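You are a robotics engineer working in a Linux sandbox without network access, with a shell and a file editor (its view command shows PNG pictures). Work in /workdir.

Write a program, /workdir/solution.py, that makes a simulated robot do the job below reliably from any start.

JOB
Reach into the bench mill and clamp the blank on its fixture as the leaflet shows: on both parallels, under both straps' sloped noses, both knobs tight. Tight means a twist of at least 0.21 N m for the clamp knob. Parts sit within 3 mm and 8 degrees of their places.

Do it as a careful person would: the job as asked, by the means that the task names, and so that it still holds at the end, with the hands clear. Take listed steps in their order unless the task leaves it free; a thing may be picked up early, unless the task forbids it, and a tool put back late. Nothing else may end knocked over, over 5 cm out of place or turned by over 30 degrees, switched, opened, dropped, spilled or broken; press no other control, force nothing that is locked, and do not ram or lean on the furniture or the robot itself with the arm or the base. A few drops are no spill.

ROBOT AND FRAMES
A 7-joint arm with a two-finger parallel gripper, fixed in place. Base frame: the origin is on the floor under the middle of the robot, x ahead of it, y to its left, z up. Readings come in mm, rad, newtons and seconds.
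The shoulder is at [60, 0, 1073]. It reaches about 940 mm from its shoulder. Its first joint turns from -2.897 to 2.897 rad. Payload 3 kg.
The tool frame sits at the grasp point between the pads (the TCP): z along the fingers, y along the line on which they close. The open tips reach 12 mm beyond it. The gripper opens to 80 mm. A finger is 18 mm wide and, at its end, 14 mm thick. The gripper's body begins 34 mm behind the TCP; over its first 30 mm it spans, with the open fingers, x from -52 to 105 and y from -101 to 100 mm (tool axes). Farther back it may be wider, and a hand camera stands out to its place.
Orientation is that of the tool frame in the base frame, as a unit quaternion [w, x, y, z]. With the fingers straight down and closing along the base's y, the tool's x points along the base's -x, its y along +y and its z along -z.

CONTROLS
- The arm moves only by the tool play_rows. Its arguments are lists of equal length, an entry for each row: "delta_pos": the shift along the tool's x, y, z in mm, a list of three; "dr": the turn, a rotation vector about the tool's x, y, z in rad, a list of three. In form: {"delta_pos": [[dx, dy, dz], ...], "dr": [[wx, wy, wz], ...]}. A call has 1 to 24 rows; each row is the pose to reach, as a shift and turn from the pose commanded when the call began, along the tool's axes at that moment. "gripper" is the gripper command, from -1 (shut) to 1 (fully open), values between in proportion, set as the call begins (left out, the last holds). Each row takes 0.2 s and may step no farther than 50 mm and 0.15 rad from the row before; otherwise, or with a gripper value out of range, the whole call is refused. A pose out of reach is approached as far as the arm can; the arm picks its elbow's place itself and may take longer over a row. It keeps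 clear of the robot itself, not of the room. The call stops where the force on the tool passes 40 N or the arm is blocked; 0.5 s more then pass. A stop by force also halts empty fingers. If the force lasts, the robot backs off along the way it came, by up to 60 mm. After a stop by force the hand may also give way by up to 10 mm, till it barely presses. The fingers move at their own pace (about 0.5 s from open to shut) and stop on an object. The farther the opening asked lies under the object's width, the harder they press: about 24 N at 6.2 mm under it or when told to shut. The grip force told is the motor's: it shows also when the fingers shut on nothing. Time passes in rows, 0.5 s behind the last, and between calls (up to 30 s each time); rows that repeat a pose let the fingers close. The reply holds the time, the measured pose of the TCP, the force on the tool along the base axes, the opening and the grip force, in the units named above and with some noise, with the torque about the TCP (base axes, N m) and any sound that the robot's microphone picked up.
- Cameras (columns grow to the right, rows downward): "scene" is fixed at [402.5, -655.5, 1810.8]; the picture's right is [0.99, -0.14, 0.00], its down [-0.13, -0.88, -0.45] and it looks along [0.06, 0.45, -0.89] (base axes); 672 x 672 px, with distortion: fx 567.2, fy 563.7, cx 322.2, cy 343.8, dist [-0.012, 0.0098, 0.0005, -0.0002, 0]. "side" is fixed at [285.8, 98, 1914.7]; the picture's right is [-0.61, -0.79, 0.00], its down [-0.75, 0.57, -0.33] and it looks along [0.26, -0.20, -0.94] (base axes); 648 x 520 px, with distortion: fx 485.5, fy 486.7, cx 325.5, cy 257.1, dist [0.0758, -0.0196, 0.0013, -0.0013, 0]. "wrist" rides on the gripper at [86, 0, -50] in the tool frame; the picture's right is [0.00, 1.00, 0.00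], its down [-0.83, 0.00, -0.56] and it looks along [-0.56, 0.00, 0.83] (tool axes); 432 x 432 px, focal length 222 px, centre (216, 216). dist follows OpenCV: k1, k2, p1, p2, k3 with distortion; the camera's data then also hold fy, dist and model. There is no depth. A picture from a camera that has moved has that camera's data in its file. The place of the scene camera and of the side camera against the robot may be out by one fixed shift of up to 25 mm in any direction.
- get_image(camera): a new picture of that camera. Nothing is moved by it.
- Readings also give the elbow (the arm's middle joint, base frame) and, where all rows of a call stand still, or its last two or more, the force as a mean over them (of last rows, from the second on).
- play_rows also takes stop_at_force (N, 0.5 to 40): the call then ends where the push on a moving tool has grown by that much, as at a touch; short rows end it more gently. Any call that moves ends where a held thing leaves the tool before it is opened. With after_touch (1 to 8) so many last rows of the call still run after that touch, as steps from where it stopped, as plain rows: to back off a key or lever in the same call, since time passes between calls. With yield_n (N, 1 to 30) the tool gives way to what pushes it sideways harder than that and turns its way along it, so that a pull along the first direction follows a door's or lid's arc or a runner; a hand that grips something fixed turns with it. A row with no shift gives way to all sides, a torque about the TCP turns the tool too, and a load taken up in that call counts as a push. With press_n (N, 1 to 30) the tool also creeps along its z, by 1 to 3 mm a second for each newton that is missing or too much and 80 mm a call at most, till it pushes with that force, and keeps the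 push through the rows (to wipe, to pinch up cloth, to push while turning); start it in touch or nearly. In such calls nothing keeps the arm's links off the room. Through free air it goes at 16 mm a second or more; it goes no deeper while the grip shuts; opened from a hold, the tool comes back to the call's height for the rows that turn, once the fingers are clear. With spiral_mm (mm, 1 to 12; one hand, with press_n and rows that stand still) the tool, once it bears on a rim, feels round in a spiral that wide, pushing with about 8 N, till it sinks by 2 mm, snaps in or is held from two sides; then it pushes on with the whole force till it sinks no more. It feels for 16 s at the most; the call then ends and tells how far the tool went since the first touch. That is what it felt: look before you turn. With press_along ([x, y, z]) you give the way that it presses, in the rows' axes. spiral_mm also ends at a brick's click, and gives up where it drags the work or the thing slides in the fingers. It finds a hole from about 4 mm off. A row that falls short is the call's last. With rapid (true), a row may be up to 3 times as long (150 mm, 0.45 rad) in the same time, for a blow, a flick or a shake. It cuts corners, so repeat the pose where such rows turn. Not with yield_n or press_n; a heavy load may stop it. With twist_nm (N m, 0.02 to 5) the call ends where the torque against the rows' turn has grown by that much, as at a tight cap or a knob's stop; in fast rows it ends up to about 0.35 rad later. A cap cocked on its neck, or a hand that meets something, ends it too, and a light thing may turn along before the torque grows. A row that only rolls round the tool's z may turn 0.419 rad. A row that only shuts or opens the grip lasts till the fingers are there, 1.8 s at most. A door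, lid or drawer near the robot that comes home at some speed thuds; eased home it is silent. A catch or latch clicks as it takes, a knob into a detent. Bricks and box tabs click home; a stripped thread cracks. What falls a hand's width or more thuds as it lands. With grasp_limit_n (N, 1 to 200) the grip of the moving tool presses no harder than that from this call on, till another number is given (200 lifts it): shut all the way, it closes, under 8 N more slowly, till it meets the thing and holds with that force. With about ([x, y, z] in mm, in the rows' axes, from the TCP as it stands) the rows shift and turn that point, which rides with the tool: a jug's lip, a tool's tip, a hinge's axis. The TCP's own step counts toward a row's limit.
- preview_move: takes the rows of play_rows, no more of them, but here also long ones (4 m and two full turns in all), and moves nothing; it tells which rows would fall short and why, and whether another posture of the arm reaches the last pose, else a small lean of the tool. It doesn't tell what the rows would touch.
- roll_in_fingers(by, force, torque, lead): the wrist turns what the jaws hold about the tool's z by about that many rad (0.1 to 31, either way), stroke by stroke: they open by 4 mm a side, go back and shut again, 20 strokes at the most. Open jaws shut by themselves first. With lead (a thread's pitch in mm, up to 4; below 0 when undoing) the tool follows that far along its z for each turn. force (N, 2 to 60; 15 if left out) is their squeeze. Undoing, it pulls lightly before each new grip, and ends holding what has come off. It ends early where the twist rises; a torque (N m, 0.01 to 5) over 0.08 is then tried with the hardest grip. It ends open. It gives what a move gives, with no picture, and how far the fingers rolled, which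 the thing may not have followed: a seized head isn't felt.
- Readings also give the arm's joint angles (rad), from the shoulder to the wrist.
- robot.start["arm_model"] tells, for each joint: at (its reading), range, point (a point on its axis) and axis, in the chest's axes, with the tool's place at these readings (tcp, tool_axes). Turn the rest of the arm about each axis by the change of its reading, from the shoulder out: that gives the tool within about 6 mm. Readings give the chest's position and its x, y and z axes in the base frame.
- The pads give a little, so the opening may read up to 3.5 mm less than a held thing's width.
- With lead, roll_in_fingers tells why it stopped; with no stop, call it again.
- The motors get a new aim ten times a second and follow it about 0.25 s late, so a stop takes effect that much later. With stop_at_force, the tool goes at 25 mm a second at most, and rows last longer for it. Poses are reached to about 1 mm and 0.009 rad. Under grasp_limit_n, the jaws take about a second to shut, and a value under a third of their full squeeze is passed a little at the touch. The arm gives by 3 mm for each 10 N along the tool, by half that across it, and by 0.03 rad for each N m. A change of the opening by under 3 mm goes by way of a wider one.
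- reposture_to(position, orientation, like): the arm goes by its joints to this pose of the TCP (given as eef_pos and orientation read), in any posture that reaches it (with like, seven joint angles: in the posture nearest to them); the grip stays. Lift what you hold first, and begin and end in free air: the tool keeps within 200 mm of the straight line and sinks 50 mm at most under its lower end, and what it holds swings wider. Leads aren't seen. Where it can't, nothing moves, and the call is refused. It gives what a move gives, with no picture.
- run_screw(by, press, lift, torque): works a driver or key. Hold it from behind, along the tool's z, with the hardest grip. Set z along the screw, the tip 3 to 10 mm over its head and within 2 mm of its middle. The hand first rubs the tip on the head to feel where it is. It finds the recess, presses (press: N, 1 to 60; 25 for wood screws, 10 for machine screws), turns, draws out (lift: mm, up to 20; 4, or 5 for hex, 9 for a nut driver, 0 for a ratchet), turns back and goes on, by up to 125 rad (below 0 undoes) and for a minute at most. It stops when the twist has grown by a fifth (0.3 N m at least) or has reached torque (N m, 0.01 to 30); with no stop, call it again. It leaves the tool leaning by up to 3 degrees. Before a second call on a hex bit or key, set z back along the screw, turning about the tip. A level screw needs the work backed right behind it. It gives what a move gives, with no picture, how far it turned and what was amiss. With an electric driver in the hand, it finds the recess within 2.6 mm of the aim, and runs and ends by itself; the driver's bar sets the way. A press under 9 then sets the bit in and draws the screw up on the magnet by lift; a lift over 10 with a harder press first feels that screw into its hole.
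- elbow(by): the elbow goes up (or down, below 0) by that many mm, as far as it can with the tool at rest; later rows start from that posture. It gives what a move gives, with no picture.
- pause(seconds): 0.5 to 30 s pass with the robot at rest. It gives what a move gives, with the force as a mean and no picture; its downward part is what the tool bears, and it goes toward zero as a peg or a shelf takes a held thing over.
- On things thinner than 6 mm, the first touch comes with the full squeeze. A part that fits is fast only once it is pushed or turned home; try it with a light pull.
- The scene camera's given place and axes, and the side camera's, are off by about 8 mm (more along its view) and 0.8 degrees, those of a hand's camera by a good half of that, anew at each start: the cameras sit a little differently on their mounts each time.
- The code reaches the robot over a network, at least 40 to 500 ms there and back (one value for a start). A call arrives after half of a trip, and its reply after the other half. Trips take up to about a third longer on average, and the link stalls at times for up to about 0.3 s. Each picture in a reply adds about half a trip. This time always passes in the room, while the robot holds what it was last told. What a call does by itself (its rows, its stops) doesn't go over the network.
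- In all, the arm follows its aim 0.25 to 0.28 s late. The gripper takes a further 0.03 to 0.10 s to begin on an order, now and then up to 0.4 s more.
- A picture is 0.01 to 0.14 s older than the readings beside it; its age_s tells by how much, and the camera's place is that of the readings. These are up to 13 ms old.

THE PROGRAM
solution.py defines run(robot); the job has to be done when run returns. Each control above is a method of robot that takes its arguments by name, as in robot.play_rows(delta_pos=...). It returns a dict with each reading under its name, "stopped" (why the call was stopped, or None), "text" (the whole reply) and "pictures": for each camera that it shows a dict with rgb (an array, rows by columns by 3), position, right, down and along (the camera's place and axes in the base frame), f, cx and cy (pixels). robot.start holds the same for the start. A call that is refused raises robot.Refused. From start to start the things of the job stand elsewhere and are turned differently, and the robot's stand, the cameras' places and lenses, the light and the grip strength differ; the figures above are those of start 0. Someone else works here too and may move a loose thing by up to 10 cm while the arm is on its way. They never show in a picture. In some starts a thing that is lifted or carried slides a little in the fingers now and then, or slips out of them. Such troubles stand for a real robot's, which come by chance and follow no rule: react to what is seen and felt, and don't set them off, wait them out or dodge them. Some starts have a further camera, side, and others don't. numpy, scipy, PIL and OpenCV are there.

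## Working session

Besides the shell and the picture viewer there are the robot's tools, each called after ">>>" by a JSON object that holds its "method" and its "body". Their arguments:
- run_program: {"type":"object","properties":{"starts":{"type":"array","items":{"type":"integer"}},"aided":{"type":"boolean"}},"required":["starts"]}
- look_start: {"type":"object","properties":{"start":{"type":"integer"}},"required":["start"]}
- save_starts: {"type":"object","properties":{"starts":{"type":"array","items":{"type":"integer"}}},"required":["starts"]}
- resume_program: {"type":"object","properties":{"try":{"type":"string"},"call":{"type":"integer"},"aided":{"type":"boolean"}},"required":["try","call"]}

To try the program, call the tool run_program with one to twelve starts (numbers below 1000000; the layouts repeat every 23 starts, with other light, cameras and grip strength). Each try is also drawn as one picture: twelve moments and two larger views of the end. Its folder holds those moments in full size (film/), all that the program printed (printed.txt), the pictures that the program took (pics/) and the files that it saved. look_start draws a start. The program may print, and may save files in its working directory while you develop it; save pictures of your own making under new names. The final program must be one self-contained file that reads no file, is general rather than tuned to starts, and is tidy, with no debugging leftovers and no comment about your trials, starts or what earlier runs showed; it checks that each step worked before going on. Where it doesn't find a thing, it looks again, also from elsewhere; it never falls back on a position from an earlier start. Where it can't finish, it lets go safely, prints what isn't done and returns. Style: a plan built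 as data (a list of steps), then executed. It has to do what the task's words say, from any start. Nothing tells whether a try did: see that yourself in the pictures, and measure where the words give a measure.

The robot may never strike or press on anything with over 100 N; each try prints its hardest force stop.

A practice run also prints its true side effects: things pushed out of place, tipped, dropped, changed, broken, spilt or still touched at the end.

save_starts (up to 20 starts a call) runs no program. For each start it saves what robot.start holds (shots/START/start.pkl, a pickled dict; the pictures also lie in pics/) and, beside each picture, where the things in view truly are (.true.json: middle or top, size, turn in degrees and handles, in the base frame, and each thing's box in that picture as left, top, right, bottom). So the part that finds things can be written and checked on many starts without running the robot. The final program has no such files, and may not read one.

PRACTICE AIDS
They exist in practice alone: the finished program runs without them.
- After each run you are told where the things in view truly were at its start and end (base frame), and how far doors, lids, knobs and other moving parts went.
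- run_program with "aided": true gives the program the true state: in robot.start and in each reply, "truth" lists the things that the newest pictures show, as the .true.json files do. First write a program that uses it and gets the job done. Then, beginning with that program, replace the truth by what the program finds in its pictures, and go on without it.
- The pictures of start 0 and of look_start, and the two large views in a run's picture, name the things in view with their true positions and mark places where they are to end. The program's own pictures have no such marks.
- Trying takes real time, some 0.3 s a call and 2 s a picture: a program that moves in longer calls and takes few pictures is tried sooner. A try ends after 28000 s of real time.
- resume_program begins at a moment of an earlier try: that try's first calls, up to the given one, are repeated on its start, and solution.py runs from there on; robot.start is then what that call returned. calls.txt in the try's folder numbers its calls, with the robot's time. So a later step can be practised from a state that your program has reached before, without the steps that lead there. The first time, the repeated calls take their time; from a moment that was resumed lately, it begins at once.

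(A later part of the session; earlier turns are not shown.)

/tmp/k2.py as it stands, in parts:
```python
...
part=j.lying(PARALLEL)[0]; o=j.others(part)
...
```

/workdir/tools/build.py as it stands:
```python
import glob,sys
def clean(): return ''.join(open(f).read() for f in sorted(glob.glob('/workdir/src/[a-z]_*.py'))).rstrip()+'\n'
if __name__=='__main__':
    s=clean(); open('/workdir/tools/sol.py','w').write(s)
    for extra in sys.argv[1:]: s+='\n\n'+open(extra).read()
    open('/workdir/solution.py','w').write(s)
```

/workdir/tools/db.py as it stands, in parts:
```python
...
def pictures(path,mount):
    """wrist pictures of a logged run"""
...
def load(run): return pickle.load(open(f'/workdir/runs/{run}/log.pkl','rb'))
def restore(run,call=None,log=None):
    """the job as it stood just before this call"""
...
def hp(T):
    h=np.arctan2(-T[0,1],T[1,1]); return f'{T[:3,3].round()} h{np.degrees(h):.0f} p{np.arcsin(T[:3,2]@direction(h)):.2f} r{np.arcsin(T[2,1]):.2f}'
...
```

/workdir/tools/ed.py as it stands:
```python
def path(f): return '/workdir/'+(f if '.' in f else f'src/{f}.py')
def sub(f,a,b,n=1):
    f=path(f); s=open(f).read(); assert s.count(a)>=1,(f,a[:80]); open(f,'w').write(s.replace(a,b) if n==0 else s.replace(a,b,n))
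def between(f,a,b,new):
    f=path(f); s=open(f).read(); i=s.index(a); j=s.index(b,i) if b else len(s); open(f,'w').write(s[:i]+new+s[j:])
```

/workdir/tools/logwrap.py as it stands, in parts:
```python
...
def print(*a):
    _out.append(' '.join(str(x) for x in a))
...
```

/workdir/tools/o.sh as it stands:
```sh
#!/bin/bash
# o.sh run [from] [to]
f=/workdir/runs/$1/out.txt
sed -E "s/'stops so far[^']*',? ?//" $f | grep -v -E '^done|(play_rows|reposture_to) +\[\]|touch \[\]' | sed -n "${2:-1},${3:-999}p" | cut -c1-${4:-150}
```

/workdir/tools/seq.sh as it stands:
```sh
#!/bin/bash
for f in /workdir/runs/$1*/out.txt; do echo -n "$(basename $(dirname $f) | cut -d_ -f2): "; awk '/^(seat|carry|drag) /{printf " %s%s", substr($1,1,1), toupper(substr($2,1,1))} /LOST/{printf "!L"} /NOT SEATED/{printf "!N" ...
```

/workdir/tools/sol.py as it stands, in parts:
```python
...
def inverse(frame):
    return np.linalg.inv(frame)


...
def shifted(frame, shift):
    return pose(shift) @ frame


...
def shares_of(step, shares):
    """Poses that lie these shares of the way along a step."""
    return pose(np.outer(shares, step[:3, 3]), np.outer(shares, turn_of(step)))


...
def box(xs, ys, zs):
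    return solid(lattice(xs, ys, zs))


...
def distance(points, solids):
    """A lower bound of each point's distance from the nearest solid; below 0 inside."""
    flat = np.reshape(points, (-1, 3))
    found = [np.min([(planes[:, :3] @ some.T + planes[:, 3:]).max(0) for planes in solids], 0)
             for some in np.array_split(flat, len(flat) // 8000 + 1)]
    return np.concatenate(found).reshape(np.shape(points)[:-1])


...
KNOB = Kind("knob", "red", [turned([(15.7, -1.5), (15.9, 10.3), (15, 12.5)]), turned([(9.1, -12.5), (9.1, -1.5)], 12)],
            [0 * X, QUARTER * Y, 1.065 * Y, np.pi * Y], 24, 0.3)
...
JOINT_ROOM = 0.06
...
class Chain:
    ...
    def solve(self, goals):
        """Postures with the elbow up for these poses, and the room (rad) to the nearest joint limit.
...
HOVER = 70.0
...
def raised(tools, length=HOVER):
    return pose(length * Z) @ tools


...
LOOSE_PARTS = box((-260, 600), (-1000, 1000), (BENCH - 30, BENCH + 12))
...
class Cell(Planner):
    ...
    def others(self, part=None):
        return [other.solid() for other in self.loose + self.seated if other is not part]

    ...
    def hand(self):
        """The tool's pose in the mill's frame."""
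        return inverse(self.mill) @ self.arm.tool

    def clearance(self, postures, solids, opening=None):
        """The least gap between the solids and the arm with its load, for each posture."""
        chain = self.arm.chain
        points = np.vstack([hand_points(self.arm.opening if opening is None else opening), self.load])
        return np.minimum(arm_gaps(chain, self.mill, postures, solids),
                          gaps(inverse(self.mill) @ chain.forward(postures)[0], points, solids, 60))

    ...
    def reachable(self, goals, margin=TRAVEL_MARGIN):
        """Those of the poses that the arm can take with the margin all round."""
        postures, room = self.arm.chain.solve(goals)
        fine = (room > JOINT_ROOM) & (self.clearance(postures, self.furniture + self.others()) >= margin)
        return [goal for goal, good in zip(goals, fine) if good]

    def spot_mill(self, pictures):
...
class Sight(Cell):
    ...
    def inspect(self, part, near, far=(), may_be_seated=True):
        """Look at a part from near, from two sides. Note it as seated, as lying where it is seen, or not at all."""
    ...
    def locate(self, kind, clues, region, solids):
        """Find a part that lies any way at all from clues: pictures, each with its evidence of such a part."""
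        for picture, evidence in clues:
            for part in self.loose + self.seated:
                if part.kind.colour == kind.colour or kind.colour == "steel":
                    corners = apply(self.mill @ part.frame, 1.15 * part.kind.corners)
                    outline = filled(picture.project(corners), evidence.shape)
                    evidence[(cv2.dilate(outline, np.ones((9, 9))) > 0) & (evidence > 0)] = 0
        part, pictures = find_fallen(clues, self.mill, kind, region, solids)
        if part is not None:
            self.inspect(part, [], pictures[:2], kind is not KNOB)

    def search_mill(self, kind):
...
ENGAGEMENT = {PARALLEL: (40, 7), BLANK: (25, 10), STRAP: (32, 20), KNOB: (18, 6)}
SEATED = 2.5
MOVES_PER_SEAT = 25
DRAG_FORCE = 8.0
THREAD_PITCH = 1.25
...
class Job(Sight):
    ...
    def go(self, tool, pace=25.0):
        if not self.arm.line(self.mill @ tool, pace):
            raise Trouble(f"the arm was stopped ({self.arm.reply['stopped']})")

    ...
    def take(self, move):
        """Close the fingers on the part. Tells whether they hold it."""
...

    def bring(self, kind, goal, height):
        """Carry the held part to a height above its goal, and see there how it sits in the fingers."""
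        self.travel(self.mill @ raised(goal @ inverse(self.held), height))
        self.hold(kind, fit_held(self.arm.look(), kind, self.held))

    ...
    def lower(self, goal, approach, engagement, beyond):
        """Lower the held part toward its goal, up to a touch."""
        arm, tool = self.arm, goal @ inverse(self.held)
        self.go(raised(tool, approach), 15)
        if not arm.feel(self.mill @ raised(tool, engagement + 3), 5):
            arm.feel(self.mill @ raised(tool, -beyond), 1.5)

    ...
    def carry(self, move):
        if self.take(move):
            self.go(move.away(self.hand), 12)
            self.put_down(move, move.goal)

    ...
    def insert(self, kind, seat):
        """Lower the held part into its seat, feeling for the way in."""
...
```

>>> {"method": "run_program", "body": {"starts": [135,136,137,138,139,140,141,142,143,144,145,147], "aided": true}}

```text
start 135: the program ran to its end; ended at 800 s after 355 calls; force stops 0; side effects: none; picture: runs/035_start135/film.png
truly, at the start (base frame, mm): short blank middle [417.0, 661.0, 751.0], turned -21.0 degrees; short parallel middle [453.0, 534.0, 752.0], turned -4.0 degrees; clamp strap middle [566.0, -65.0, 747.0], turned 48.0 degrees; short parallel middle [400.0, 318.0, 752.0], turned 69.0 degrees; clamp strap middle [649.0, -117.0, 747.0], turned 33.0 degrees; clamp knob middle [638.0, -212.0, 752.0], turned -37.0 degrees; clamp knob middle [474.0, 18.0, 752.0], turned 43.0 degrees
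truly, at the end (base frame, mm): short blank middle [570.0, 250.0, 868.0], turned -90.0 degrees; short parallel middle [587.0, 250.0, 845.0], turned 91.0 degrees; clamp strap middle [569.0, 188.0, 886.0], turned -90.0 degrees; short parallel middle [553.0, 251.0, 845.0], turned 90.0 degrees; clamp strap middle [570.0, 312.0, 886.0], turned 90.0 degrees; clamp knob middle [570.0, 312.0, 905.0], turned 108.0 degrees; clamp knob middle [570.0, 188.0, 905.0], turned -99.0 degrees
done: the hand clear

start 136: the program ran to its end; ended at 845 s after 379 calls; force stops 0; side effects: none; picture: runs/035_start136/film.png
truly, at the start (base frame, mm): short blank middle [688.0, 28.0, 751.0], turned 161.0 degrees; short parallel middle [856.0, 71.0, 752.0], turned 121.0 degrees; clamp strap middle [256.0, -466.0, 747.0], turned 120.0 degrees; short parallel middle [754.0, 59.0, 752.0], turned 129.0 degrees; clamp strap middle [269.0, -326.0, 747.0], turned -63.0 degrees; clamp knob middle [330.0, -299.0, 752.0], turned 119.0 degrees
truly, at the end (base frame, mm): short blank middle [580.0, -226.0, 868.0], turned -135.0 degrees; short parallel middle [592.0, -239.0, 845.0], turned 45.0 degrees; clamp strap middle [624.0, -182.0, 886.0], turned 45.0 degrees; short parallel middle [568.0, -214.0, 845.0], turned 45.0 degrees; clamp strap middle [536.0, -270.0, 886.0], turned -135.0 degrees; clamp knob middle [536.0, -270.0, 905.0], turned 23.0 degrees; clamp knob middle [624.0, -183.0, 905.0], turned -3.0 degrees
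done: the hand clear

start 137: the program ran to its end; ended at 886 s after 363 calls; force stops 0; side effects: none; picture: runs/035_start137/film.png
truly, at the start (base frame, mm): short blank middle [863.0, 351.0, 751.0], turned 40.0 degrees; clamp strap middle [218.0, -314.0, 747.0], turned -29.0 degrees; clamp strap middle [527.0, -340.0, 747.0], turned -45.0 degrees; clamp knob middle [398.0, -84.0, 752.0], turned 110.0 degrees; clamp knob middle [617.0, -437.0, 752.0], turned 136.0 degrees
truly, at the end (base frame, mm): short blank middle [650.0, -85.0, 868.0], turned 44.0 degrees; clamp strap middle [695.0, -41.0, 886.0], turned 45.0 degrees; short parallel middle [638.0, -73.0, 845.0], turned -135.0 degrees; clamp strap middle [608.0, -128.0, 886.0], turned -135.0 degrees; clamp knob middle [694.0, -41.0, 905.0], turned 49.0 degrees; clamp knob middle [607.0, -129.0, 905.0], turned 65.0 degrees
done: the hand clear

start 138: the program ran to its end; ended at 943 s after 393 calls; force stops 1, the hardest at 40 N; side effects: none; picture: runs/035_start138/film.png
truly, at the start (base frame, mm): short blank middle [879.0, 141.0, 751.0], turned 82.0 degrees; short parallel middle [767.0, 29.0, 752.0], turned 105.0 degrees; clamp strap middle [473.0, -425.0, 747.0], turned -67.0 degrees; short parallel middle [852.0, -26.0, 752.0], turned -50.0 degrees; clamp strap middle [294.0, -351.0, 747.0], turned -55.0 degrees; clamp knob middle [533.0, -505.0, 752.0], turned -101.0 degrees; clamp knob middle [523.0, -603.0, 752.0], turned -39.0 degrees
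truly, at the end (base frame, mm): short blank middle [651.0, -226.0, 868.0], turned 44.0 degrees; clamp strap middle [606.0, -270.0, 886.0], turned -136.0 degrees; short parallel middle [639.0, -214.0, 845.0], turned -134.0 degrees; clamp strap middle [695.0, -183.0, 886.0], turned 45.0 degrees; clamp knob middle [607.0, -270.0, 905.0], turned 171.0 degrees; clamp knob middle [694.0, -182.0, 905.0], turned 176.0 degrees
done: the hand clear

start 139: the program ran to its end; ended at 1021 s after 422 calls; force stops 0; side effects: none; picture: runs/035_start139/film.png
truly, at the start (base frame, mm): short blank middle [365.0, 699.0, 751.0], turned -86.0 degrees; short parallel middle [359.0, 518.0, 752.0], turned 93.0 degrees; clamp strap middle [473.0, 83.0, 747.0], turned -152.0 degrees; short parallel middle [485.0, 667.0, 752.0], turned 61.0 degrees; clamp strap middle [555.0, 147.0, 747.0], turned -149.0 degrees; clamp knob middle [631.0, -20.0, 752.0], turned -152.0 degrees; clamp knob middle [640.0, 91.0, 752.0], turned 105.0 degrees
truly, at the end (base frame, mm): short blank middle [520.0, 400.0, 868.0], turned -90.0 degrees; clamp strap middle [520.0, 338.0, 886.0], turned -90.0 degrees; short parallel middle [503.0, 400.0, 845.0], turned 90.0 degrees; clamp strap middle [520.0, 461.0, 886.0], turned 90.0 degrees; clamp knob middle [520.0, 462.0, 905.0], turned 13.0 degrees; clamp knob middle [520.0, 338.0, 905.0], turned -34.0 degrees
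done: the hand clear

start 140: the program ran to its end; ended at 818 s after 340 calls; force stops 0; side effects: none; picture: runs/035_start140/film.png
truly, at the start (base frame, mm): short blank middle [405.0, 693.0, 751.0], turned -43.0 degrees; short parallel middle [421.0, 598.0, 752.0], turned 151.0 degrees; clamp strap middle [357.0, 23.0, 747.0], turned -42.0 degrees; short parallel middle [296.0, 669.0, 752.0], turned 141.0 degrees; clamp strap middle [483.0, 91.0, 747.0], turned 178.0 degrees; clamp knob middle [323.0, 88.0, 752.0], turned 6.0 degrees; clamp knob middle [429.0, -128.0, 752.0], turned -27.0 degrees
truly, at the end (base frame, mm): short blank middle [470.0, 351.0, 868.0], turned -89.0 degrees; short parallel middle [453.0, 350.0, 845.0], turned 90.0 degrees; clamp strap middle [470.0, 412.0, 886.0], turned 88.0 degrees; short parallel middle [487.0, 350.0, 845.0], turned 90.0 degrees; clamp strap middle [470.0, 289.0, 886.0], turned -90.0 degrees; clamp knob middle [470.0, 288.0, 905.0], turned -69.0 degrees; clamp knob middle [470.0, 412.0, 905.0], turned 160.0 degrees
done: the hand clear

start 141: the program ran to its end; ended at 802 s after 348 calls; force stops 0; side effects: none; picture: runs/035_start141/film.png
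truly, at the start (base frame, mm): short blank middle [512.0, 699.0, 751.0], turned 18.0 degrees; short parallel middle [575.0, 497.0, 752.0], turned -116.0 degrees; clamp strap middle [669.0, -26.0, 747.0], turned 77.0 degrees; short parallel middle [437.0, 599.0, 752.0], turned -60.0 degrees; clamp strap middle [518.0, -45.0, 747.0], turned -2.0 degrees; clamp knob middle [409.0, -64.0, 752.0], turned 47.0 degrees; clamp knob middle [411.0, 15.0, 752.0], turned -75.0 degrees
truly, at the end (base frame, mm): short blank middle [570.0, 250.0, 868.0], turned 90.0 degrees; short parallel middle [553.0, 250.0, 845.0], turned -90.0 degrees; clamp strap middle [571.0, 312.0, 886.0], turned 90.0 degrees; short parallel middle [587.0, 250.0, 845.0], turned -90.0 degrees; clamp strap middle [570.0, 188.0, 886.0], turned -90.0 degrees; clamp knob middle [570.0, 312.0, 905.0], turned -5.0 degrees; clamp knob middle [570.0, 188.0, 905.0], turned 176.0 degrees
done: the hand clear

start 142: the program ran to its end; ended at 845 s after 382 calls; force stops 0; side effects: none; picture: runs/035_start142/film.png
truly, at the start (base frame, mm): short blank middle [594.0, -192.0, 751.0], turned 130.0 degrees; short parallel middle [766.0, -357.0, 752.0], turned 133.0 degrees; clamp strap middle [65.0, -691.0, 747.0], turned 39.0 degrees; short parallel middle [478.0, -238.0, 752.0], turned -145.0 degrees; clamp strap middle [244.0, -771.0, 747.0], turned 146.0 degrees; clamp knob middle [176.0, -581.0, 752.0], turned 24.0 degrees; clamp knob middle [144.0, -778.0, 752.0], turned 34.0 degrees
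truly, at the end (base frame, mm): short blank middle [474.0, -474.0, 868.0], turned 45.0 degrees; short parallel middle [486.0, -485.0, 845.0], turned -135.0 degrees; clamp strap middle [518.0, -430.0, 886.0], turned 45.0 degrees; short parallel middle [462.0, -462.0, 845.0], turned -134.0 degrees; clamp strap middle [429.0, -517.0, 886.0], turned -135.0 degrees; clamp knob middle [518.0, -430.0, 905.0], turned -165.0 degrees; clamp knob middle [430.0, -518.0, 905.0], turned -47.0 degrees
done: the hand clear

start 143: the program ran to its end; ended at 726 s after 433 calls; force stops 1, the hardest at 40 N; side effects: fx parallel0 on the floor; picture: runs/035_start143/film.png
truly, at the start (base frame, mm): short blank middle [165.0, 392.0, 751.0], turned -43.0 degrees; short parallel middle [51.0, 518.0, 752.0], turned 114.0 degrees; clamp strap middle [522.0, 155.0, 747.0], turned -63.0 degrees; short parallel middle [145.0, 580.0, 752.0], turned -166.0 degrees; clamp strap middle [654.0, 177.0, 747.0], turned 46.0 degrees; clamp knob middle [657.0, 83.0, 752.0], turned 155.0 degrees; clamp knob middle [689.0, 299.0, 752.0], turned 46.0 degrees
truly, at the end (base frame, mm): short blank middle [165.0, 392.0, 751.0], turned -43.0 degrees; short parallel middle [-965.0, 34.0, 6.0], turned -67.0 degrees; clamp strap middle [522.0, 155.0, 747.0], turned -63.0 degrees; short parallel middle [380.0, 451.0, 845.0], turned -45.0 degrees; clamp strap middle [654.0, 177.0, 747.0], turned 46.0 degrees; clamp knob middle [657.0, 83.0, 752.0], turned 155.0 degrees; clamp knob middle [689.0, 299.0, 752.0], turned 46.0 degrees
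stopped: a parallel cannot be found; not done: both parallels in their pockets; the blank on the parallels; both straps on their studs, noses on the b

start 144: the program ran to its end; ended at 920 s after 383 calls; force stops 0; side effects: none; picture: runs/035_start144/film.png
truly, at the start (base frame, mm): short blank middle [835.0, -420.0, 751.0], turned 110.0 degrees; short parallel middle [714.0, -521.0, 752.0], turned 81.0 degrees; clamp strap middle [71.0, -385.0, 747.0], turned 168.0 degrees; short parallel middle [684.0, -344.0, 752.0], turned -171.0 degrees; clamp strap middle [162.0, -649.0, 747.0], turned 145.0 degrees; clamp knob middle [-22.0, -663.0, 752.0], turned 22.0 degrees; clamp knob middle [128.0, -523.0, 752.0], turned -28.0 degrees
truly, at the end (base frame, mm): short blank middle [400.0, -520.0, 868.0], turned 180.0 degrees; short parallel middle [401.0, -503.0, 845.0], turned 0.0 degrees; clamp strap middle [338.0, -520.0, 886.0], turned -180.0 degrees; short parallel middle [400.0, -537.0, 845.0], turned -180.0 degrees; clamp strap middle [461.0, -520.0, 886.0], turned 0.0 degrees; clamp knob middle [338.0, -520.0, 905.0], turned -142.0 degrees; clamp knob middle [462.0, -520.0, 905.0], turned -154.0 degrees
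done: the hand clear

start 145: the program ran to its end; ended at 860 s after 376 calls; force stops 0; side effects: none; picture: runs/035_start145/film.png
truly, at the start (base frame, mm): short blank middle [557.0, 720.0, 751.0], turned -19.0 degrees; short parallel middle [482.0, 521.0, 752.0], turned 52.0 degrees; clamp strap middle [395.0, 148.0, 747.0], turned 82.0 degrees; short parallel middle [630.0, 501.0, 752.0], turned 7.0 degrees; clamp strap middle [547.0, -126.0, 747.0], turned -76.0 degrees; clamp knob middle [461.0, -72.0, 752.0], turned -12.0 degrees; clamp knob middle [628.0, -10.0, 752.0], turned -66.0 degrees
truly, at the end (base frame, mm): short blank middle [570.0, 251.0, 868.0], turned -90.0 degrees; short parallel middle [587.0, 250.0, 845.0], turned 90.0 degrees; clamp strap middle [571.0, 189.0, 886.0], turned -90.0 degrees; short parallel middle [553.0, 250.0, 845.0], turned 90.0 degrees; clamp strap middle [571.0, 312.0, 886.0], turned 90.0 degrees; clamp knob middle [570.0, 312.0, 905.0], turned -64.0 degrees; clamp knob middle [570.0, 188.0, 905.0], turned 156.0 degrees
done: the hand clear

start 147: the program ran to its end; ended at 1271 s after 500 calls; force stops 0; side effects: none; picture: runs/035_start147/film.png
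truly, at the start (base frame, mm): short blank middle [193.0, 843.0, 751.0], turned 58.0 degrees; short parallel middle [390.0, 751.0, 752.0], turned 37.0 degrees; clamp strap middle [740.0, 273.0, 747.0], turned 64.0 degrees; short parallel middle [259.0, 751.0, 752.0], turned -145.0 degrees; clamp strap middle [366.0, 419.0, 747.0], turned 137.0 degrees; clamp knob middle [644.0, 189.0, 752.0], turned 11.0 degrees; clamp knob middle [719.0, 201.0, 752.0], turned -40.0 degrees
truly, at the end (base frame, mm): short blank middle [510.0, 509.0, 868.0], turned 135.0 degrees; short parallel middle [497.0, 498.0, 845.0], turned -45.0 degrees; clamp strap middle [466.0, 553.0, 886.0], turned 135.0 degrees; short parallel middle [521.0, 521.0, 845.0], turned 135.0 degrees; clamp strap middle [553.0, 466.0, 886.0], turned -45.0 degrees; clamp knob middle [465.0, 553.0, 905.0], turned -173.0 degrees; clamp knob middle [553.0, 465.0, 905.0], turned 177.0 degrees
done: the hand clear
```

```bash
cd /workdir && bash tools/seq.sh 035; grep -h "bears" runs/035*/out.txt | awk '{printf "%s ", $7}'; echo; bash tools/o.sh 035_start143 1 70 150; echo; grep -n -B6 -A6 "passed\|40 N\|force on the tool" runs/035_start138/out.txt | cut -c1-170 | head -40
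```

```text
start135:  cP sP dP dP sP sB sS sS sK+ cK sK+
start136:  sP sP sP dB sB sS dS sS cK sK+ cK sK+
start137:  sP dP sP sB sS dS sS? sS cK sK+ cK cK sK+
start138:  cP sP dP cP? sP dB sB sS dS sS cK sK+ cK sK+
start139:  cP sP dP dP dP cP cP sP sB sS dS sS sK+ cK sK+
start140:  sP dP sP sB sS dS sS sK+ cK sK+
start141:  sP dP cP sP sB sS dS sS sK+ cK sK+
start142:  cP cP sP cP sP cB sB!T!L sB!L sB sS sS sK+ sK+
start143:  sP!L!T(r)!N(r) cP(r)!N(r) sP(r)(r)!N(r)!N(r)(r)(r)!N STOP
start144:  sP sP cP sP cB sB sS cS sS sK sK+ cK sK+
start145:  cP sP dP sP dB sB sS dS sS sK+ cK sK+
start147:  sP!L(r)!N cP(r)!N sP(r)!N sP dP dP sP sB sB!T!L sB cS? cS sS dS sS sK+ sK+
it it 0.42 0.39 it 0.39 0.50 0.43 0.38 it it 0.46 0.45 0.38 0.40 0.40 0.39 0.42 0.42 it it 0.41 0.46 it it 0.40 0.40 it 0.41 0.39 0.42 0.51 
fixture at [367.8 438.5 840.5], turned 45.0 degrees, from 7 views
seat parallel [-167.  281.  -88.] [17.  0.  5.] 6 w 12.0 t 52.4
   refined [-1.6  0.7  0. ] [ 0.  -0.  -0.2] 0.8
   gripped True 11.6 27.3
   LOST parallel at [-168.  280.   -7.]
a parallel slipped out of the fingers
   #46 play_rows  ['heard: thud, thud, thud, thud']
   rough [-220.6 -497.1  -64.9] [ 88.3 -81.2  50.5]
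   seen [ -2.1  -0.9 -14.3] [-178.     1.6    1.6] 0.17
   NOT SEATED [-219.2 -483.2  -61.3] [-55.1 -47.8 -72.4]
   rough None
carry parallel [-58. 257. -88.] [-40. 320. -88.] 22 w 76.0 t 156.8
   refined [-0.6  1.5  0. ] [-0.   0.  -0.3] 0.52
   gripped True 76.1 27.4
   lowered [-0.2  0.  -1.5] [-0.1  0.  -0.1] [-0.5, 0.3, 0.5]
   rough [-228.7  349.9 -125.1] [-121.7  123.6   24.9]
   seen [ 4.  -0.5  2.3] [-179.3    0.4   -0.7] 0.2
   NOT SEATED [-228.7  346.7 -128.3] [  6.2  17.9 -90. ]
   rough None
seat parallel [-41. 319. -88.] [17.  0.  5.] 7 w 12.0 t 296.0
   refined [0.7 0.8 0. ] [ 0.  -0.   0.2] 0.74
   gripped True 11.4 27.1
   lowered [ 0.6 -0.5  7.5] [-0.2 -0.1 -0.2] [0.6, 0.0, -1.2]
   #208 play_rows stopped in row 3: it sank and bears again, or is held from two sides ['the tool went since the first touch: [0.0, 0.0, -7.0]']
   seen [ 0.1 -0.4 -0.1] [-3.1 -0.1  0.2] 0.66
   rough None
   rough [-233.2    7.  -117. ] [ 58.  -67.8 -65.8]
   seen [-7.2  0.7  0.5] [-1.2  0.  -0.3] 0.26
   NOT SEATED [-233.7   14.2 -117.3] [ 57.3 -66.8 -66.7]
   rough [-232.7  160.9 -143.4] [ 82.6 -75.7  48.7]
   #327 play_rows stopped in row 5: the force on the tool passed its limit at 40 N (the readings are from after the stop) 
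   seen [ 8.4  0.8 -3.8] [-179.3    0.2   -3.6] 0.29
   NOT SEATED [-231.6  162.  -134.2] [-62.3 -45.1 -72.9]
   rough None
   rough None
   rough [-228.7  -17.4 -136.8] [ 38.9  45.  -85.5]
   seen [-2.7 -2.3  0.3] [-3.9 -2.7 -3.5] 0.26
   NOT SEATED [-230.7  -16.  -134.3] [ 32.7  47.1 -87.3]
stopped: a parallel cannot be found; not done: both parallels in their pockets; the blank on the parallels; both straps on their studs, noses on the b

70-   refined [-0.3 -0.1  0. ] [ 0.   0.  -5.7] 0.78
71-   gripped True 31.1 42.9
72-   lowered [-0.3 -0.6  0. ] [ 0.1  0.1 -0.1] [-0.6, 0.9, 0.4]
73-seat knob [  80. -401.  -87.] [  0. -62.  65.] 7 w 32.0 t 730.2
74-   refined [0.5 0.1 0. ] [-0.  -0.  -1.2] 0.72
75-   gripped True 31.3 42.8
76:   #343 play_rows stopped in row 3: the force on the tool passed its limit at 40 N (the readings are from after the stop) 
77-   lowered [-0.   0.2  9.1] [-0.1  0.4  0.1] [0.1, -0.1, 0.2]
78-   started [ -0.2 -62.   77.3]
79-   #350 roll_in_fingers  ['fingers rolled: 2.967', 'strokes: 2']
80-   #353 roll_in_fingers  ['fingers rolled: 2.967', 'strokes: 2']
81-   #356 roll_in_fingers  ['fingers rolled: 2.95', 'strokes: 2']
82-   #359 roll_in_fingers  ['fingers rolled: 2.95', 'strokes: 2']
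```

View /workdir/runs/035_start143/film.png

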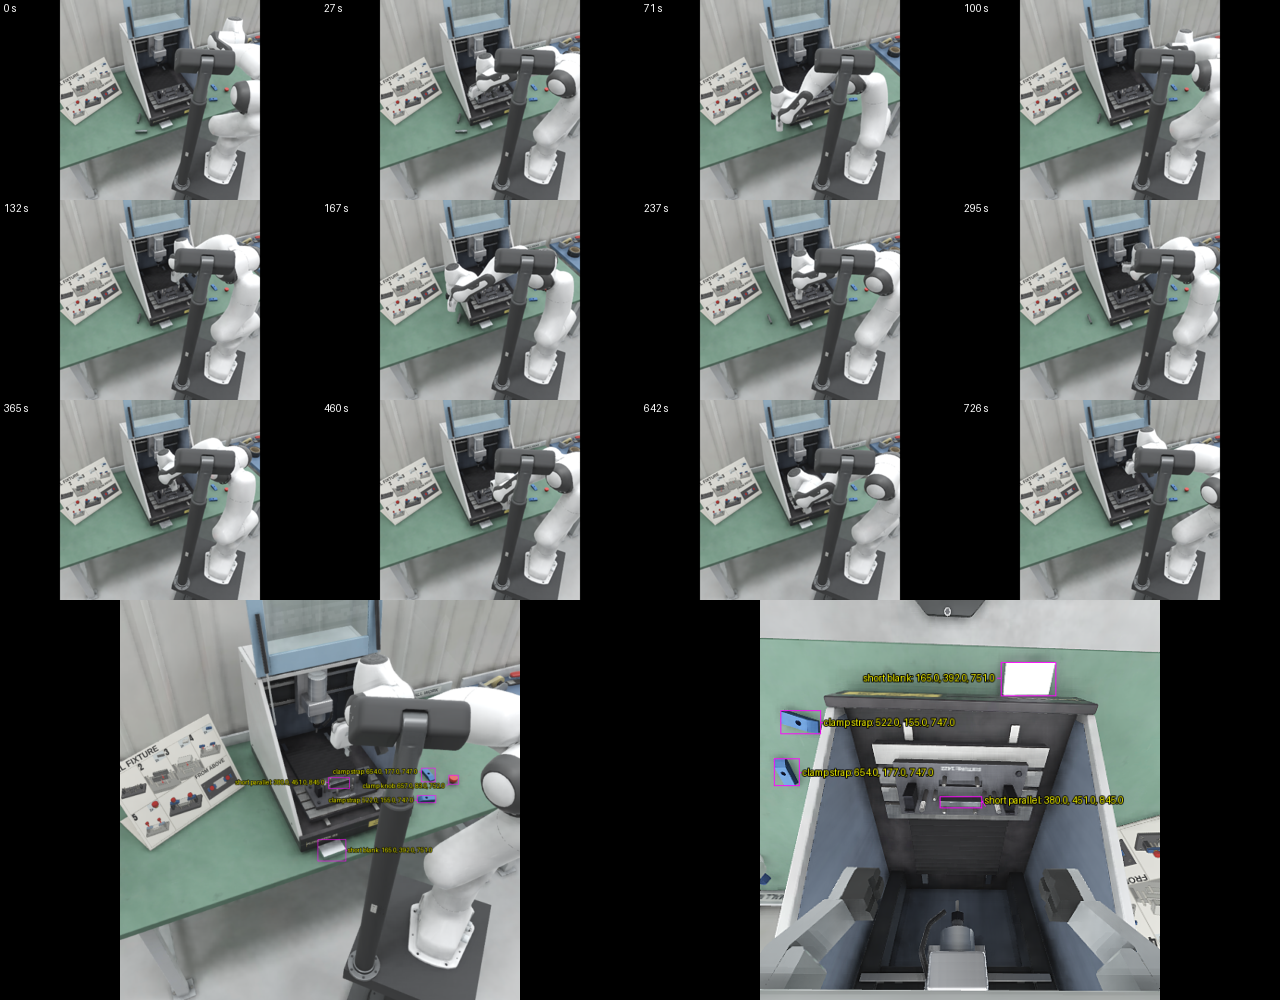

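```bash
cd /workdir && cat tools/db.py tools/calls.py; export OMP_NUM_THREADS=1; PYTHONPATH=$PYTHONPATH:tools timeout 200 python3 tools/calls.py 035_start138 338 346; PYTHONPATH=$PYTHONPATH:tools timeout 200 python3 tools/calls.py 035_start143 323 330
```

```text
import sys, glob, json, pickle, re, numpy as np
sys.path.insert(0,'/workdir/tools')
import sol
from sol import *
def rundir(s): return sorted(glob.glob(f'/workdir/runs/00[678]_start{s}'))[0]
def mill_of(s):
    t=open(rundir(s)+'/printed.txt').read()
    m=re.search(r'MILL (\[.*?\]) (\S+) (\[.*?\])',t)
    return pose(eval(m[1]),float(m[2])*Z), np.array(eval(m[3]))
EXTRA={2:[('clamp strap',[483,91,747],178)],15:[('clamp knob',[547,268,752],161)],17:[('clamp knob',[896,302,752],-122)],19:[('clamp knob',[643,418,752],20)]}
def truth(s):
    out={}
    for f in glob.glob(f'/workdir/shots/{s}/pics/*.true.json'):
        for t in json.load(open(f))['things']: out[(t['name'],tuple(t['centre']))]=(t['name'],t['centre'],t['yaw'])
    return sorted(list(out.values())+EXTRA.get(s,[]))
def pictures(path,mount):
    """wrist pictures of a logged run"""
    log=pickle.load(open(path+'/log.pkl','rb')); out=[]; last=None
    for i,(name,kw,r) in enumerate(log):
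        if not isinstance(r,dict): continue
        if 'eef_pos' in r: last=r
        if name=='get_image' and kw['camera']=='wrist':
            p=Picture(r['pictures']['wrist'],np.array(last['eef_pos']),mount,last['width'],white_balance(log[0][2]['pictures']['wrist'])); p.call=i; out.append(p)
    return out
def tri(obs,M):
    A=np.zeros((3,3));b=np.zeros(3)
    for p,px in obs:
        C=inverse(M)@p.camera(); d=C[:3,:3]@np.r_[(np.array(px)-p.centre)/p.focal,1]; d/=np.linalg.norm(d); N=np.eye(3)-np.outer(d,d); A+=N; b+=N@C[:3,3]
    return np.linalg.solve(A,b)
def run_mill(path):
    m=re.search(r'MILL (\[.*?\]) (\S+) (\[.*?\])',open(path+'/printed.txt').read())
    return pose(eval(m[1]),float(m[2])*Z), np.array(eval(m[3]))
def big(p,k=2): return cv2.resize(np.ascontiguousarray(p.rgb[...,::-1]).astype(np.uint8),None,fx=k,fy=k,interpolation=cv2.INTER_CUBIC)
def wire(im,p,pts,k=2,col=(0,255,255),closed=False):
    pts=np.asarray(pts,float)
    if closed: pts=np.vstack([pts,pts[:1]])
    for a,b in zip(pts[:-1],pts[1:]):
        L=np.linspace(a,b,30); C=p.camera(); L=L[(L-C[:3,3])@C[:3,2]>10]
        if len(L)>1: cv2.polylines(im,[np.round(((p.project(L)+0.5)*k-0.5)*16).astype(np.int32)],False,col,1,cv2.LINE_AA,4)
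np.set_printoptions(suppress=True,linewidth=200,precision=2)
class Dummy:
    class Refused(Exception): pass
    def __init__(self,start): self.start=start
def load(run): return pickle.load(open(f'/workdir/runs/{run}/log.pkl','rb'))
def restore(run,call=None,log=None):
    """the job as it stood just before this call"""
    import os
    log=log or load(run); call=len(log) if call is None else call
    j=Job(Dummy(log[0][2])); f=f'/workdir/runs/{run}/states.pkl'
    if os.path.exists(f):
        st=pickle.load(open(f,'rb'))[call]; P=lambda ps:[Part(KINDS[k],*r) for k,*r in ps]
        j.mill,j.leaflet,j.load,j.loose,j.seated=st['mill'],st['leaflet'],st['load'],P(st['loose']),P(st['seated']); j.arm.mount[:]=st['mount']
    else:
        m=re.search(r'fixture at \[(.*?)\], turned (\S+)',open(f'/workdir/runs/{run}/out.txt').read()); j.mill=pose([float(v) for v in m[1].split()],np.radians(float(m[2]))*Z)
        j.leaflet=pickle.load(open('/workdir/tools/leaflets.pkl','rb'))[int(run.split('start')[1])%23]
        j.log=log; ps=[pic_at(j,i) for i,l in enumerate(log) if l[0]=='get_image'][:7]; pl=np.r_[j.mill[:3,3],turn_of(j.mill)[2]]; fit_fixture(ps,[search_fixture(p,pl,14,.015) for p in ps],j.arm.mount)
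    j.arm.note([r for _,_,r in log[:call] if isinstance(r,dict) and 'eef_pos' in r][-1]); j.log=log
    return j
def pic_at(j,i):
    last=[r for _,_,r in j.log[:i] if isinstance(r,dict) and 'eef_pos' in r][-1]
    return Picture(j.log[i][2]['pictures']['wrist'],np.array(last['eef_pos']),j.arm.mount,last['width'],j.arm.gains)
def things(j,i,name=''):
    T=j.log[i][2]['truth']; T=T['things'] if isinstance(T,dict) else T
    return [(t['name'],apply(inverse(j.mill),t['centre']).round(1).tolist(),round(t['yaw']-np.degrees(turn_of(j.mill)[2])),t.get('tilt')) for t in T if name in t['name']]
def hp(T):
    h=np.arctan2(-T[0,1],T[1,1]); return f'{T[:3,3].round()} h{np.degrees(h):.0f} p{np.arcsin(T[:3,2]@direction(h)):.2f} r{np.arcsin(T[2,1]):.2f}'
def quat_pose(p,q): w,*v=q; return pose(p,Rotation.from_quat([*v,w]).as_rotvec())
def draw_part(im,p,kind,frame,k=2,col=(0,255,255),dots=True):
    e=kind.seen_edges(frame,p.eye(),False); pts=apply(frame,e[:,:3]); px=p.project(pts)[~p.behind_fingers(pts)]
    for x,y in (px+0.5)*k-0.5: cv2.circle(im,(int(round(x)),int(round(y))),1,col,-1)
def describe(frame):
    return f"{frame[:3, 3].round(1)} {np.degrees(turn_of(frame)).round(1)}"
from db import *
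def show(path,a,b):
    log=pickle.load(open(path+'/log.pkl','rb'))
    m=re.search(r'fixture at \[(.*?)\], turned (\S+)',open(path+'/out.txt').read()); M=pose([float(v) for v in m[1].split()],np.radians(float(m[2]))*Z)
    for i,(n,kw,r) in enumerate(log):
        if not a<=i<=b: continue
        if not isinstance(r,dict): print(i,n,r); continue
        o={k:v for k,v in kw.items() if k not in('delta_pos','dr','position','orientation','like','press_along')}
        s=''
        if 'eef_pos' in r:
            w,*v=r['orientation']; T=inverse(M)@pose(r['eef_pos'],Rotation.from_quat([*v,w]).as_rotvec()); h=np.arctan2(-T[0,1],T[1,1])
            s=f"t{r['t']} {T[:3,3].round(1)} h{np.degrees(h):.0f} p{np.arcsin(T[:3,2]@direction(h)):.2f} F{(np.array(r['wrist_force'])@M[:3,:3]).round(1)} T{(np.array(r['ft_torque'])@M[:3,:3]).round(2)} w{r['width']}"
        print(i,n[:9],len(kw.get('dr',[])) or '',o or '',s,(r['stopped'] or '')[:45])
if __name__=='__main__': show(glob.glob('/workdir/runs/'+sys.argv[1]+'*')[0],int(sys.argv[2]),int(sys.argv[3]))
338 play_rows 11  t752.2 [-103.6 -129.1  159.4] h57 p-0.00 F[ 1.1  0.4 -0.3] T[ 0.01 -0.01 -0.02] w31.3 
339 reposture   t753.4 [-104.5 -130.1  159.9] h57 p-0.00 F[ 0.6 -0.1 -0.8] T[-0.01 -0.01 -0.01] w31.3 
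340 play_rows 14  t757.1 [ -0.5 -61.9  96.7] h149 p-0.00 F[ 0.6  0.2 -0.4] T[-0.01  0.    0.03] w31.3 
341 get_image  {'camera': 'wrist'}  
342 play_rows 2  t758.5 [ -1.5 -62.3  88.4] h149 p-0.00 F[-0.1 -0.4 -0.3] T[ 0.01 -0.01  0.04] w31.3 
343 play_rows 3 {'stop_at_force': 4.0} t759.8 [ -0.7 -61.8  79.8] h149 p-0.00 F[ 0.1 -0.   0.2] T[-0.01 -0.02 -0.02] w31.3 stopped in row 3: the force on the tool passe
344 play_rows 14 {'press_n': 4} t763.2 [ -0.2 -61.9  77.3] h-26 p-0.00 F[-1.3  0.1  4.8] T[ 0.27 -0.04  0.03] w31.3 
345 play_rows 6 {'stop_at_force': 9} t764.9 [ -0.2 -62.   77.3] h-25 p-0.00 F[ 0.7  0.3 -3.1] T[ 0.06 -0.    0.  ] w31.2 stopped in row 5: the force on the tool chang
346 play_rows 2  t766.0 [ -0.2 -61.9  77.3] h-25 p-0.00 F[-3.1 -4.1  1. ] T[ 0.62 -0.2   0.02] w31.2 
323 reposture   t545.1 [-232.8  160.9  -73.6] h-0 p0.00 F[-0.9  0.1  0. ] T[-0.01  0.01 -0.01] w79.8 
324 get_image  {'camera': 'wrist'}  
325 play_rows 20  t550.4 [-208.8  220.1   62. ] h120 p-0.60 F[-0.1 -0.5  0.8] T[ 0.03 -0.03  0.  ] w79.8 
326 reposture   t551.4 [-209.   220.5   60.7] h120 p-0.60 F[0.4 1.  0.5] T[-0.04  0.04  0.02] w79.8 
327 play_rows 5  t553.1 [-208.9  218.6  -85.3] h119 p-0.61 F[-0.8 -0.3 -0.5] T[ 0.01  0.01 -0.01] w79.8 stopped in row 5: the force on the tool passe
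328 get_image  {'camera': 'wrist'}  
329 play_rows 5  t556.6 [-208.3  218.6   59.5] h119 p-0.61 F[-0.2  0.5 -0.4] T[-0.03  0.01 -0.02] w79.8 
330 play_rows 19  t561.0 [-110.    -4.9  269.2] h1 p-0.00 F[ 0.3  0.3 -0.4] T[0.01 0.01 0.04] w79.8 
```

```bash
cd /workdir && for f in runs/0{2,3}*/out.txt; do awk -v r=$(basename $(dirname $f)) '/^(seat|carry|drag) /{ if (p) {print r, lost, " => ", $0; p=0}; last=$0} /LOST/{p=1; lost=$0}' $f; done | sed -E 's/ +/ /g; s/_start/ /; s/LOST //; s/\] \[.*//' | cut -c1-110 | tail -70
```

```text
020 61 knob after 2.1 at [-118. -280. -11.] => drag knob [-165. -236. -84.
020 65 parallel after 2.1 at [-152. 431. -7.] => seat parallel [-49. 288. -88.
020 65 knob after 5.6 at [ -82. -403. 57.] => carry knob [ -87. -363. -84.
020 68 strap after 2.2 at [ 173. -371. -18.] => seat strap [ 173. -371. -93.
020 70 parallel after 2.4 at [ -80. -404. -8.] => carry parallel [ -87. -378. -94.
020 72 parallel after 2.3 at [-130. 349. -8.] => carry parallel [-118. 355. -94.
020 72 parallel after 5.6 at [-106. 361. 60.] => seat parallel [-107. 361. -88.
020 72 parallel after 7.4 at [-88. 228. 132.] => carry parallel [-115. 326. -94.
021 76 parallel after 15.0 at [-22. -0. 65.] => seat parallel [-18. 2. 8.
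021 76 parallel after 2.4 at [-16. 0. 89.] => seat parallel [-18. 3. 9.
021 78 strap after 2.2 at [-172. 254. -15.] => seat strap [-170. 253. -93.
021 79 parallel after 15.2 at [-107. 319. 60.] => carry parallel [-104. 319. -88.
021 79 parallel after 4.7 at [-147. 323. 88.] => carry parallel [-100. 358. -94.
021 79 parallel after 2.5 at [-92. 338. -14.] => carry parallel [-83. 344. -94.
021 79 parallel after 2.3 at [-75. 367. -14.] => carry parallel [-76. 364. -94.
021 82 parallel after 2.0 at [-41. 404. -9.] => carry parallel [-63. 313. -94.
021 82 parallel after 4.8 at [-105. 320. 90.] => seat parallel [-76. 328. -88.
021 83 blank after 2.1 at [-43. 325. -20.] => seat blank [-44. 325. -89.
021 85 parallel after 1.9 at [-181. 132. -12.] => seat parallel [-169. 132. -88.
021 85 parallel after 6.9 at [-47. 32. 64.] => carry parallel [-113. 112. -42.
021 85 knob after 1.9 at [ 42. -368. -16.] => seat knob [ 41. -369. -87.
027 87 parallel after 4.4 at [-105. 319. 89.] => seat parallel [-136. 333. -88.
027 87 parallel after 2.4 at [-118. 320. -8.] => carry parallel [-130. 303. -94.
027 87 knob after 2.1 at [ -41. -320. -7.] => carry knob [ -1. -274. -87.
027 89 blank after 2.2 at [-154. 411. -20.] => seat blank [-154. 411. -89.
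027 92 parallel after 10.0 at [18. 2. 91.] => carry parallel [-19. 70. 27.
029 102 parallel after 26.5 at [-17. -2. 34.] => seat parallel [-17. -13. 7.
029 104 parallel after 10.1 at [-125. 316. -25.] => carry parallel [-54. 309. -94.
029 104 blank after 2.3 at [-138. 376. -11.] => seat blank [-129. 374. -89.
029 104 blank after 3.0 at [-134. 377. -12.] => seat blank [-147. 345. -89.
029 99 parallel after 2.1 at [-80. 319. -7.] => seat parallel [-79. 319. -88.
029 99 parallel after 5.4 at [-97. 320. 37.] => seat parallel [-83. 320. -88.
029 99 parallel after 5.9 at [-105. 324. 89.] => seat parallel [-102. 315. -88.
029 99 parallel after 6.1 at [-79. 320. -35.] => seat parallel [-83. 323. -88.
030 109 parallel after 7.6 at [-138. 308. -19.] => seat parallel [17. -0. 5.
030 110 strap after 2.2 at [ 7. -510. -14.] => seat strap [ 161. -301. -93.
031 113 strap after 2.1 at [-119. -320. -15.] => carry strap [-145. -363. -93.
031 113 knob after 2.3 at [ -80. -321. -11.] => carry knob [ 158. -304. -87.
031 115 parallel after 10.9 at [-16. -1. 62.] => seat parallel [-18. -3. 8.
031 115 knob after 2.4 at [ 178. -364. -13.] => carry knob [ 114. -280. -87.
031 117 parallel after 2.2 at [-136. 295. -9.] => carry parallel [-116. 311. -94.
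031 121 strap after 2.1 at [-136. -329. -17.] => seat strap [-129. -331. -93.
031 122 strap after 4.1 at [-150. -241. 61.] => seat strap [-158. -260. -93.
032 125 parallel at [ -8. 294. -18.] => carry parallel [-27. 268. -88.
032 125 blank at [-23. 414. -14.] => seat blank [-21. 413. -89.
032 127 parallel at [-105. 323. 90.] => seat parallel [-110. 327. -88.
032 127 blank at [-131. 372. -12.] => seat blank [-137. 385. -89.
032 134 parallel at [-80. 319. -7.] => carry parallel [-80. 337. -94.
032 134 blank at [-99. 147. 158.] => seat blank [-85. 271. -89.
034 169 parallel at [-161. 260. -7.] => carry parallel [-152. 259. -94.
034 169 parallel at [-122. 360. -9.] => seat parallel [-121. 361. -88.
034 169 parallel at [-122. 361. -7.] => carry parallel [-101. 354. -94.
034 238 parallel at [-161. 259. -7.] => carry parallel [-199. -417. -94.
034 238 blank at [-51. 324. -11.] => seat blank [-46. 320. -89.
034 261 parallel at [-122. 362. -8.] => seat parallel [-121. 359. -88.
035 142 blank at [-106. 321. 161.] => seat blank [-34. 364. -89.
035 142 blank at [-34. 365. -11.] => seat blank [-39. 349. -89.
035 143 parallel at [-168. 280. -7.] => carry parallel [-58. 257. -88.
035 147 parallel at [16. 2. 90.] => carry parallel [ 7. 14. 10.
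035 147 blank at [-87. 229. 127.] => seat blank [-91. 335. -89.
```

```bash
cd /workdir && cp -r src /tmp/src_bak8 && cat > /tmp/e.py <<'EOF'
from ed import *
sub('g_cell','''        fine = (room > JOINT_ROOM) & (self.clearance(postures, self.furniture + self.others()) >= margin)
        return [goal for goal, good in zip(goals, fine) if good]
''','''        clear = self.clearance(postures, self.furniture + self.others() + [LOOSE_PARTS]) >= margin
        return list(itertools.compress(goals, clear & (room > JOINT_ROOM)))
''')
sub('h_sight','''        if part is not None:
            self.inspect(part, [], pictures[:2], kind is not KNOB)
''','''        if part is not None and distance(part.centre, [box(*zip(*region))]) < 15:
            self.inspect(part, [], pictures[:2], kind is not KNOB)
''')
sub('i_job','''raised(tool, engagement + 3), 5)''','''raised(tool, engagement + 5), 5)''')
sub('i_job','''    def bring(self, kind, goal, height):''','''    def lift(self, move):
        """Lift the held part clear, and in from the bench's edge where there is room for that."""
        self.go(move.away(self.hand, 30), 12)
        above = move.away(self.hand, HOVER - 30)
        inward = shifted(above, max(WELL_IN - above[0, 3], 0) * X)
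        way = self.arm.tool @ shares_of(inverse(self.hand) @ inward, np.linspace(0.2, 1, 5))
        self.go(inward if len(self.reachable(way, 8)) == len(way) else above, 12)

    def bring(self, kind, goal, height):''')
sub('i_job','''        if self.take(move):
            self.go(move.away(self.hand), 12)
''','''        if self.take(move):
            self.lift(move)
''')
sub('i_job','''            self.go(move.away(self.hand), 12)
            wound_back =''','''            self.lift(move)
            wound_back =''')
sub('i_job','''            self.go(move.away(self.hand), 12)
            self.insert(''','''            self.lift(move)
            self.insert(''')
sub('i_job','''SEATED = 2.5
''','''SEATED = 2.5
WELL_IN = -80.0
''')
EOF
PYTHONPATH=$PYTHONPATH:tools python3 /tmp/e.py && grep -n -E '.{121,}' src/*.py; python3 tools/build.py tools/logwrap.py
cat > /tmp/t.py <<'EOF'
from db import *
import glob,os
for run in sorted(glob.glob('/workdir/runs/035_start1[34][578]')):
    run=os.path.basename(run); log=load(run); st=pickle.load(open(f'/workdir/runs/{run}/states.pkl','rb'))
    out=[]
    for i in range(2,len(log)):
        if len(st[i]['load']) and not len(st[i-1]['load']):
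            j=restore(run,i,log); h=j.hand.copy()
            away=raised if (abs(h[:2,3])<(50,100)).all() else backed_off
            h30=away(h,30); above=away(h30,40); inward=shifted(above,max(WELL_IN-above[0,3],0)*X)
            way=j.mill@h30@shares_of(inverse(h30)@inward,np.linspace(.2,1,5))
            if above[0,3]<WELL_IN: out.append(f"{h[:2,3].round().astype(int)}:{len(j.reachable(way,8))}")
    print(run,' '.join(out))
EOF
export OMP_NUM_THREADS=1; cd tools && PYTHONPATH=$PYTHONPATH:. timeout 500 python3 /tmp/t.py
```

```text
035_start135 [-116  285]:5 [-80 320]:5 [-167  284]:5 [-153  411]:5 [ -97 -232]:5
035_start137 [-125  321]:0 [-160  448]:4 [-143 -467]:5 [-182 -179]:0 [ -80 -320]:0
035_start138 [-126  279]:5 [-119  279]:5 [-86 362]:5 [-164 -339]:5
035_start145 [-103  324]:5 [-196 -261]:1 [-109 -322]:0
035_start147 [-91 333]:5 [-173  257]:4 [-131 -321]:5
```

```bash
cd /workdir/tools && cat > /tmp/t.py <<'EOF'
from db import *
import glob,os
for run in sorted(glob.glob('/workdir/runs/035_start1*')):
    run=os.path.basename(run); log=load(run); st=pickle.load(open(f'/workdir/runs/{run}/states.pkl','rb'))
    for i in range(2,len(log)):
        if len(st[i]['load']) and not len(st[i-1]['load']):
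            j=restore(run,i,log); h=j.hand.copy()
            away=raised if (abs(h[:2,3])<(50,100)).all() else backed_off
            h30=away(h,30); above=away(h30,40); inward=shifted(above,max(WELL_IN-above[0,3],0)*X)
            way=j.mill@h30@shares_of(inverse(h30)@inward,np.linspace(.2,1,5))
            if above[0,3]<-125 and len(j.reachable(way,8))<5:
                q,room=j.chain.solve(way)
                print(run[-3:],hp(h),'room',room.round(2),'furn',j.clearance(q,j.furniture).round(),'oth',j.clearance(q,j.others()).round() if j.others() else '','loose',j.clearance(q,[LOOSE_PARTS]).round())
EOF
export OMP_NUM_THREADS=1; PYTHONPATH=$PYTHONPATH:. timeout 550 python3 /tmp/t.py
```

```text
136 [-125. -230.  -77.] h-90 p-0.25 r0.00 room [0.43 0.45 0.47 0.49 0.52] furn [ 6.  7.  8.  9. 10.] oth [60. 60. 60. 60. 56.] loose [26. 34. 42. 50. 58.]
137 [-160.  448.  -82.] h85 p0.50 r0.00 room [ 0.37  0.32  0.26  0.17 -0.13] furn [60. 60. 60. 60. 49.] oth [60. 60. 60. 60. 60.] loose [25. 33. 40. 48. 36.]
137 [-182. -179.  -81.] h-165 p-0.12 r0.00 room [0.23 0.23 0.26 0.3  0.35] furn [-5. -8. -8. -8. -8.] oth [56. 48. 48. 48. 44.] loose [26. 34. 42. 50. 58.]
139 [-172.  118.  -83.] h-176 p-0.37 r0.00 room [0.96 0.98 0.99 1.   1.01] furn [-11.  -8.   0.  -3. -15.] oth [59. 60. 60. 60. 60.] loose [25. 33. 41. 49. 57.]
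139 [-157.  310.  -80.] h94 p-0.12 r-0.00 room [ 0.12 -0.21 -0.44 -0.65 -0.68] furn [17. -7. -6.  7.  6.] oth [60. 60. 60. 60. 60.] loose [ 26. -10.   7.  55.  60.]
140 [-136.  295.  -78.] h152 p0.00 r0.00 room [0.89 0.9  0.9  0.9  0.89] furn [16. 14. 11.  8.  5.] oth [30. 29. 32. 40. 48.] loose [26. 34. 42. 50. 58.]
140 [-147. -261.  -80.] h39 p0.25 r-0.00 room [-0.09 -0.05  0.22  0.21  0.19] furn [16. 12. 11. 11. 11.] oth [60. 60. 60. 60. 60.] loose [26. 34. 42. 50. 57.]
141 [-162. -315.  -81.] h12 p0.00 r0.00 room [0.24 0.28 0.33 0.38 0.42] furn [13.  9.  2.  0.  0.] oth [41. 48. 57. 60. 60.] loose [26. 34. 42. 50. 58.]
141 [-160. -235.  -77.] h-120 p-0.12 r0.00 room [0.24 0.27 0.3  0.34 0.29] furn [8. 4. 4. 2. 0.] oth [60. 60. 56. 51. 52.] loose [26. 34. 42. 50. 58.]
142 [-173.  171.  -82.] h170 p-0.25 r0.00 room [0.58 0.6  0.64 0.68 0.74] furn [-12.  -8.  -8.  -8. -11.] oth [39. 37. 36. 43. 48.] loose [26. 34. 42. 50. 58.]
142 [-144.  286.  -82.] h175 p-0.88 r-0.00 room [0.61 0.63 0.64 0.66 0.68] furn [12.  8.  4.  1. -1.] oth [60. 60. 60. 60. 60.] loose [23. 30. 37. 44. 52.]
143 [-169.  281.  -78.] h68 p-0.00 r0.00 room [0.76 0.8  0.85 0.89 0.94] furn [4. 4. 4. 4. 4.] oth [31. 29. 30. 38. 46.] loose [26. 34. 42. 50. 58.]
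144 [-176.  278.  -73.] h98 p-0.12 r0.00 room [0.8  0.76 0.69 0.6  0.5 ] furn [24. 14.  5. -3. -7.] oth [59. 60. 52. 47. 46.] loose [26. 34. 42. 50. 58.]
144 [-121.  360.  -82.] h0 p0.13 r-0.00 room [ 0.24  0.15 -0.09 -0.22 -0.37] furn [47. 47. 45. 29. 25.] oth [60. 60. 60. 60. 60.] loose [26. 34. 35.  2. 11.]
145 [-196. -261.  -84.] h82 p-0.12 r0.00 room [0.2  0.25 0.3  0.37 0.43] furn [11. -2. -7. -8. -8.] oth [50. 37. 29. 37. 45.] loose [26. 34. 42. 50. 58.]
147 [-173.  257.  -85.] h91 p-0.00 r-0.00 room [1.04 1.1  1.09 1.07 1.04] furn [15. 15. 15. 11.  3.] oth [60. 60. 60. 60. 56.] loose [26. 34. 42. 50. 58.]
```

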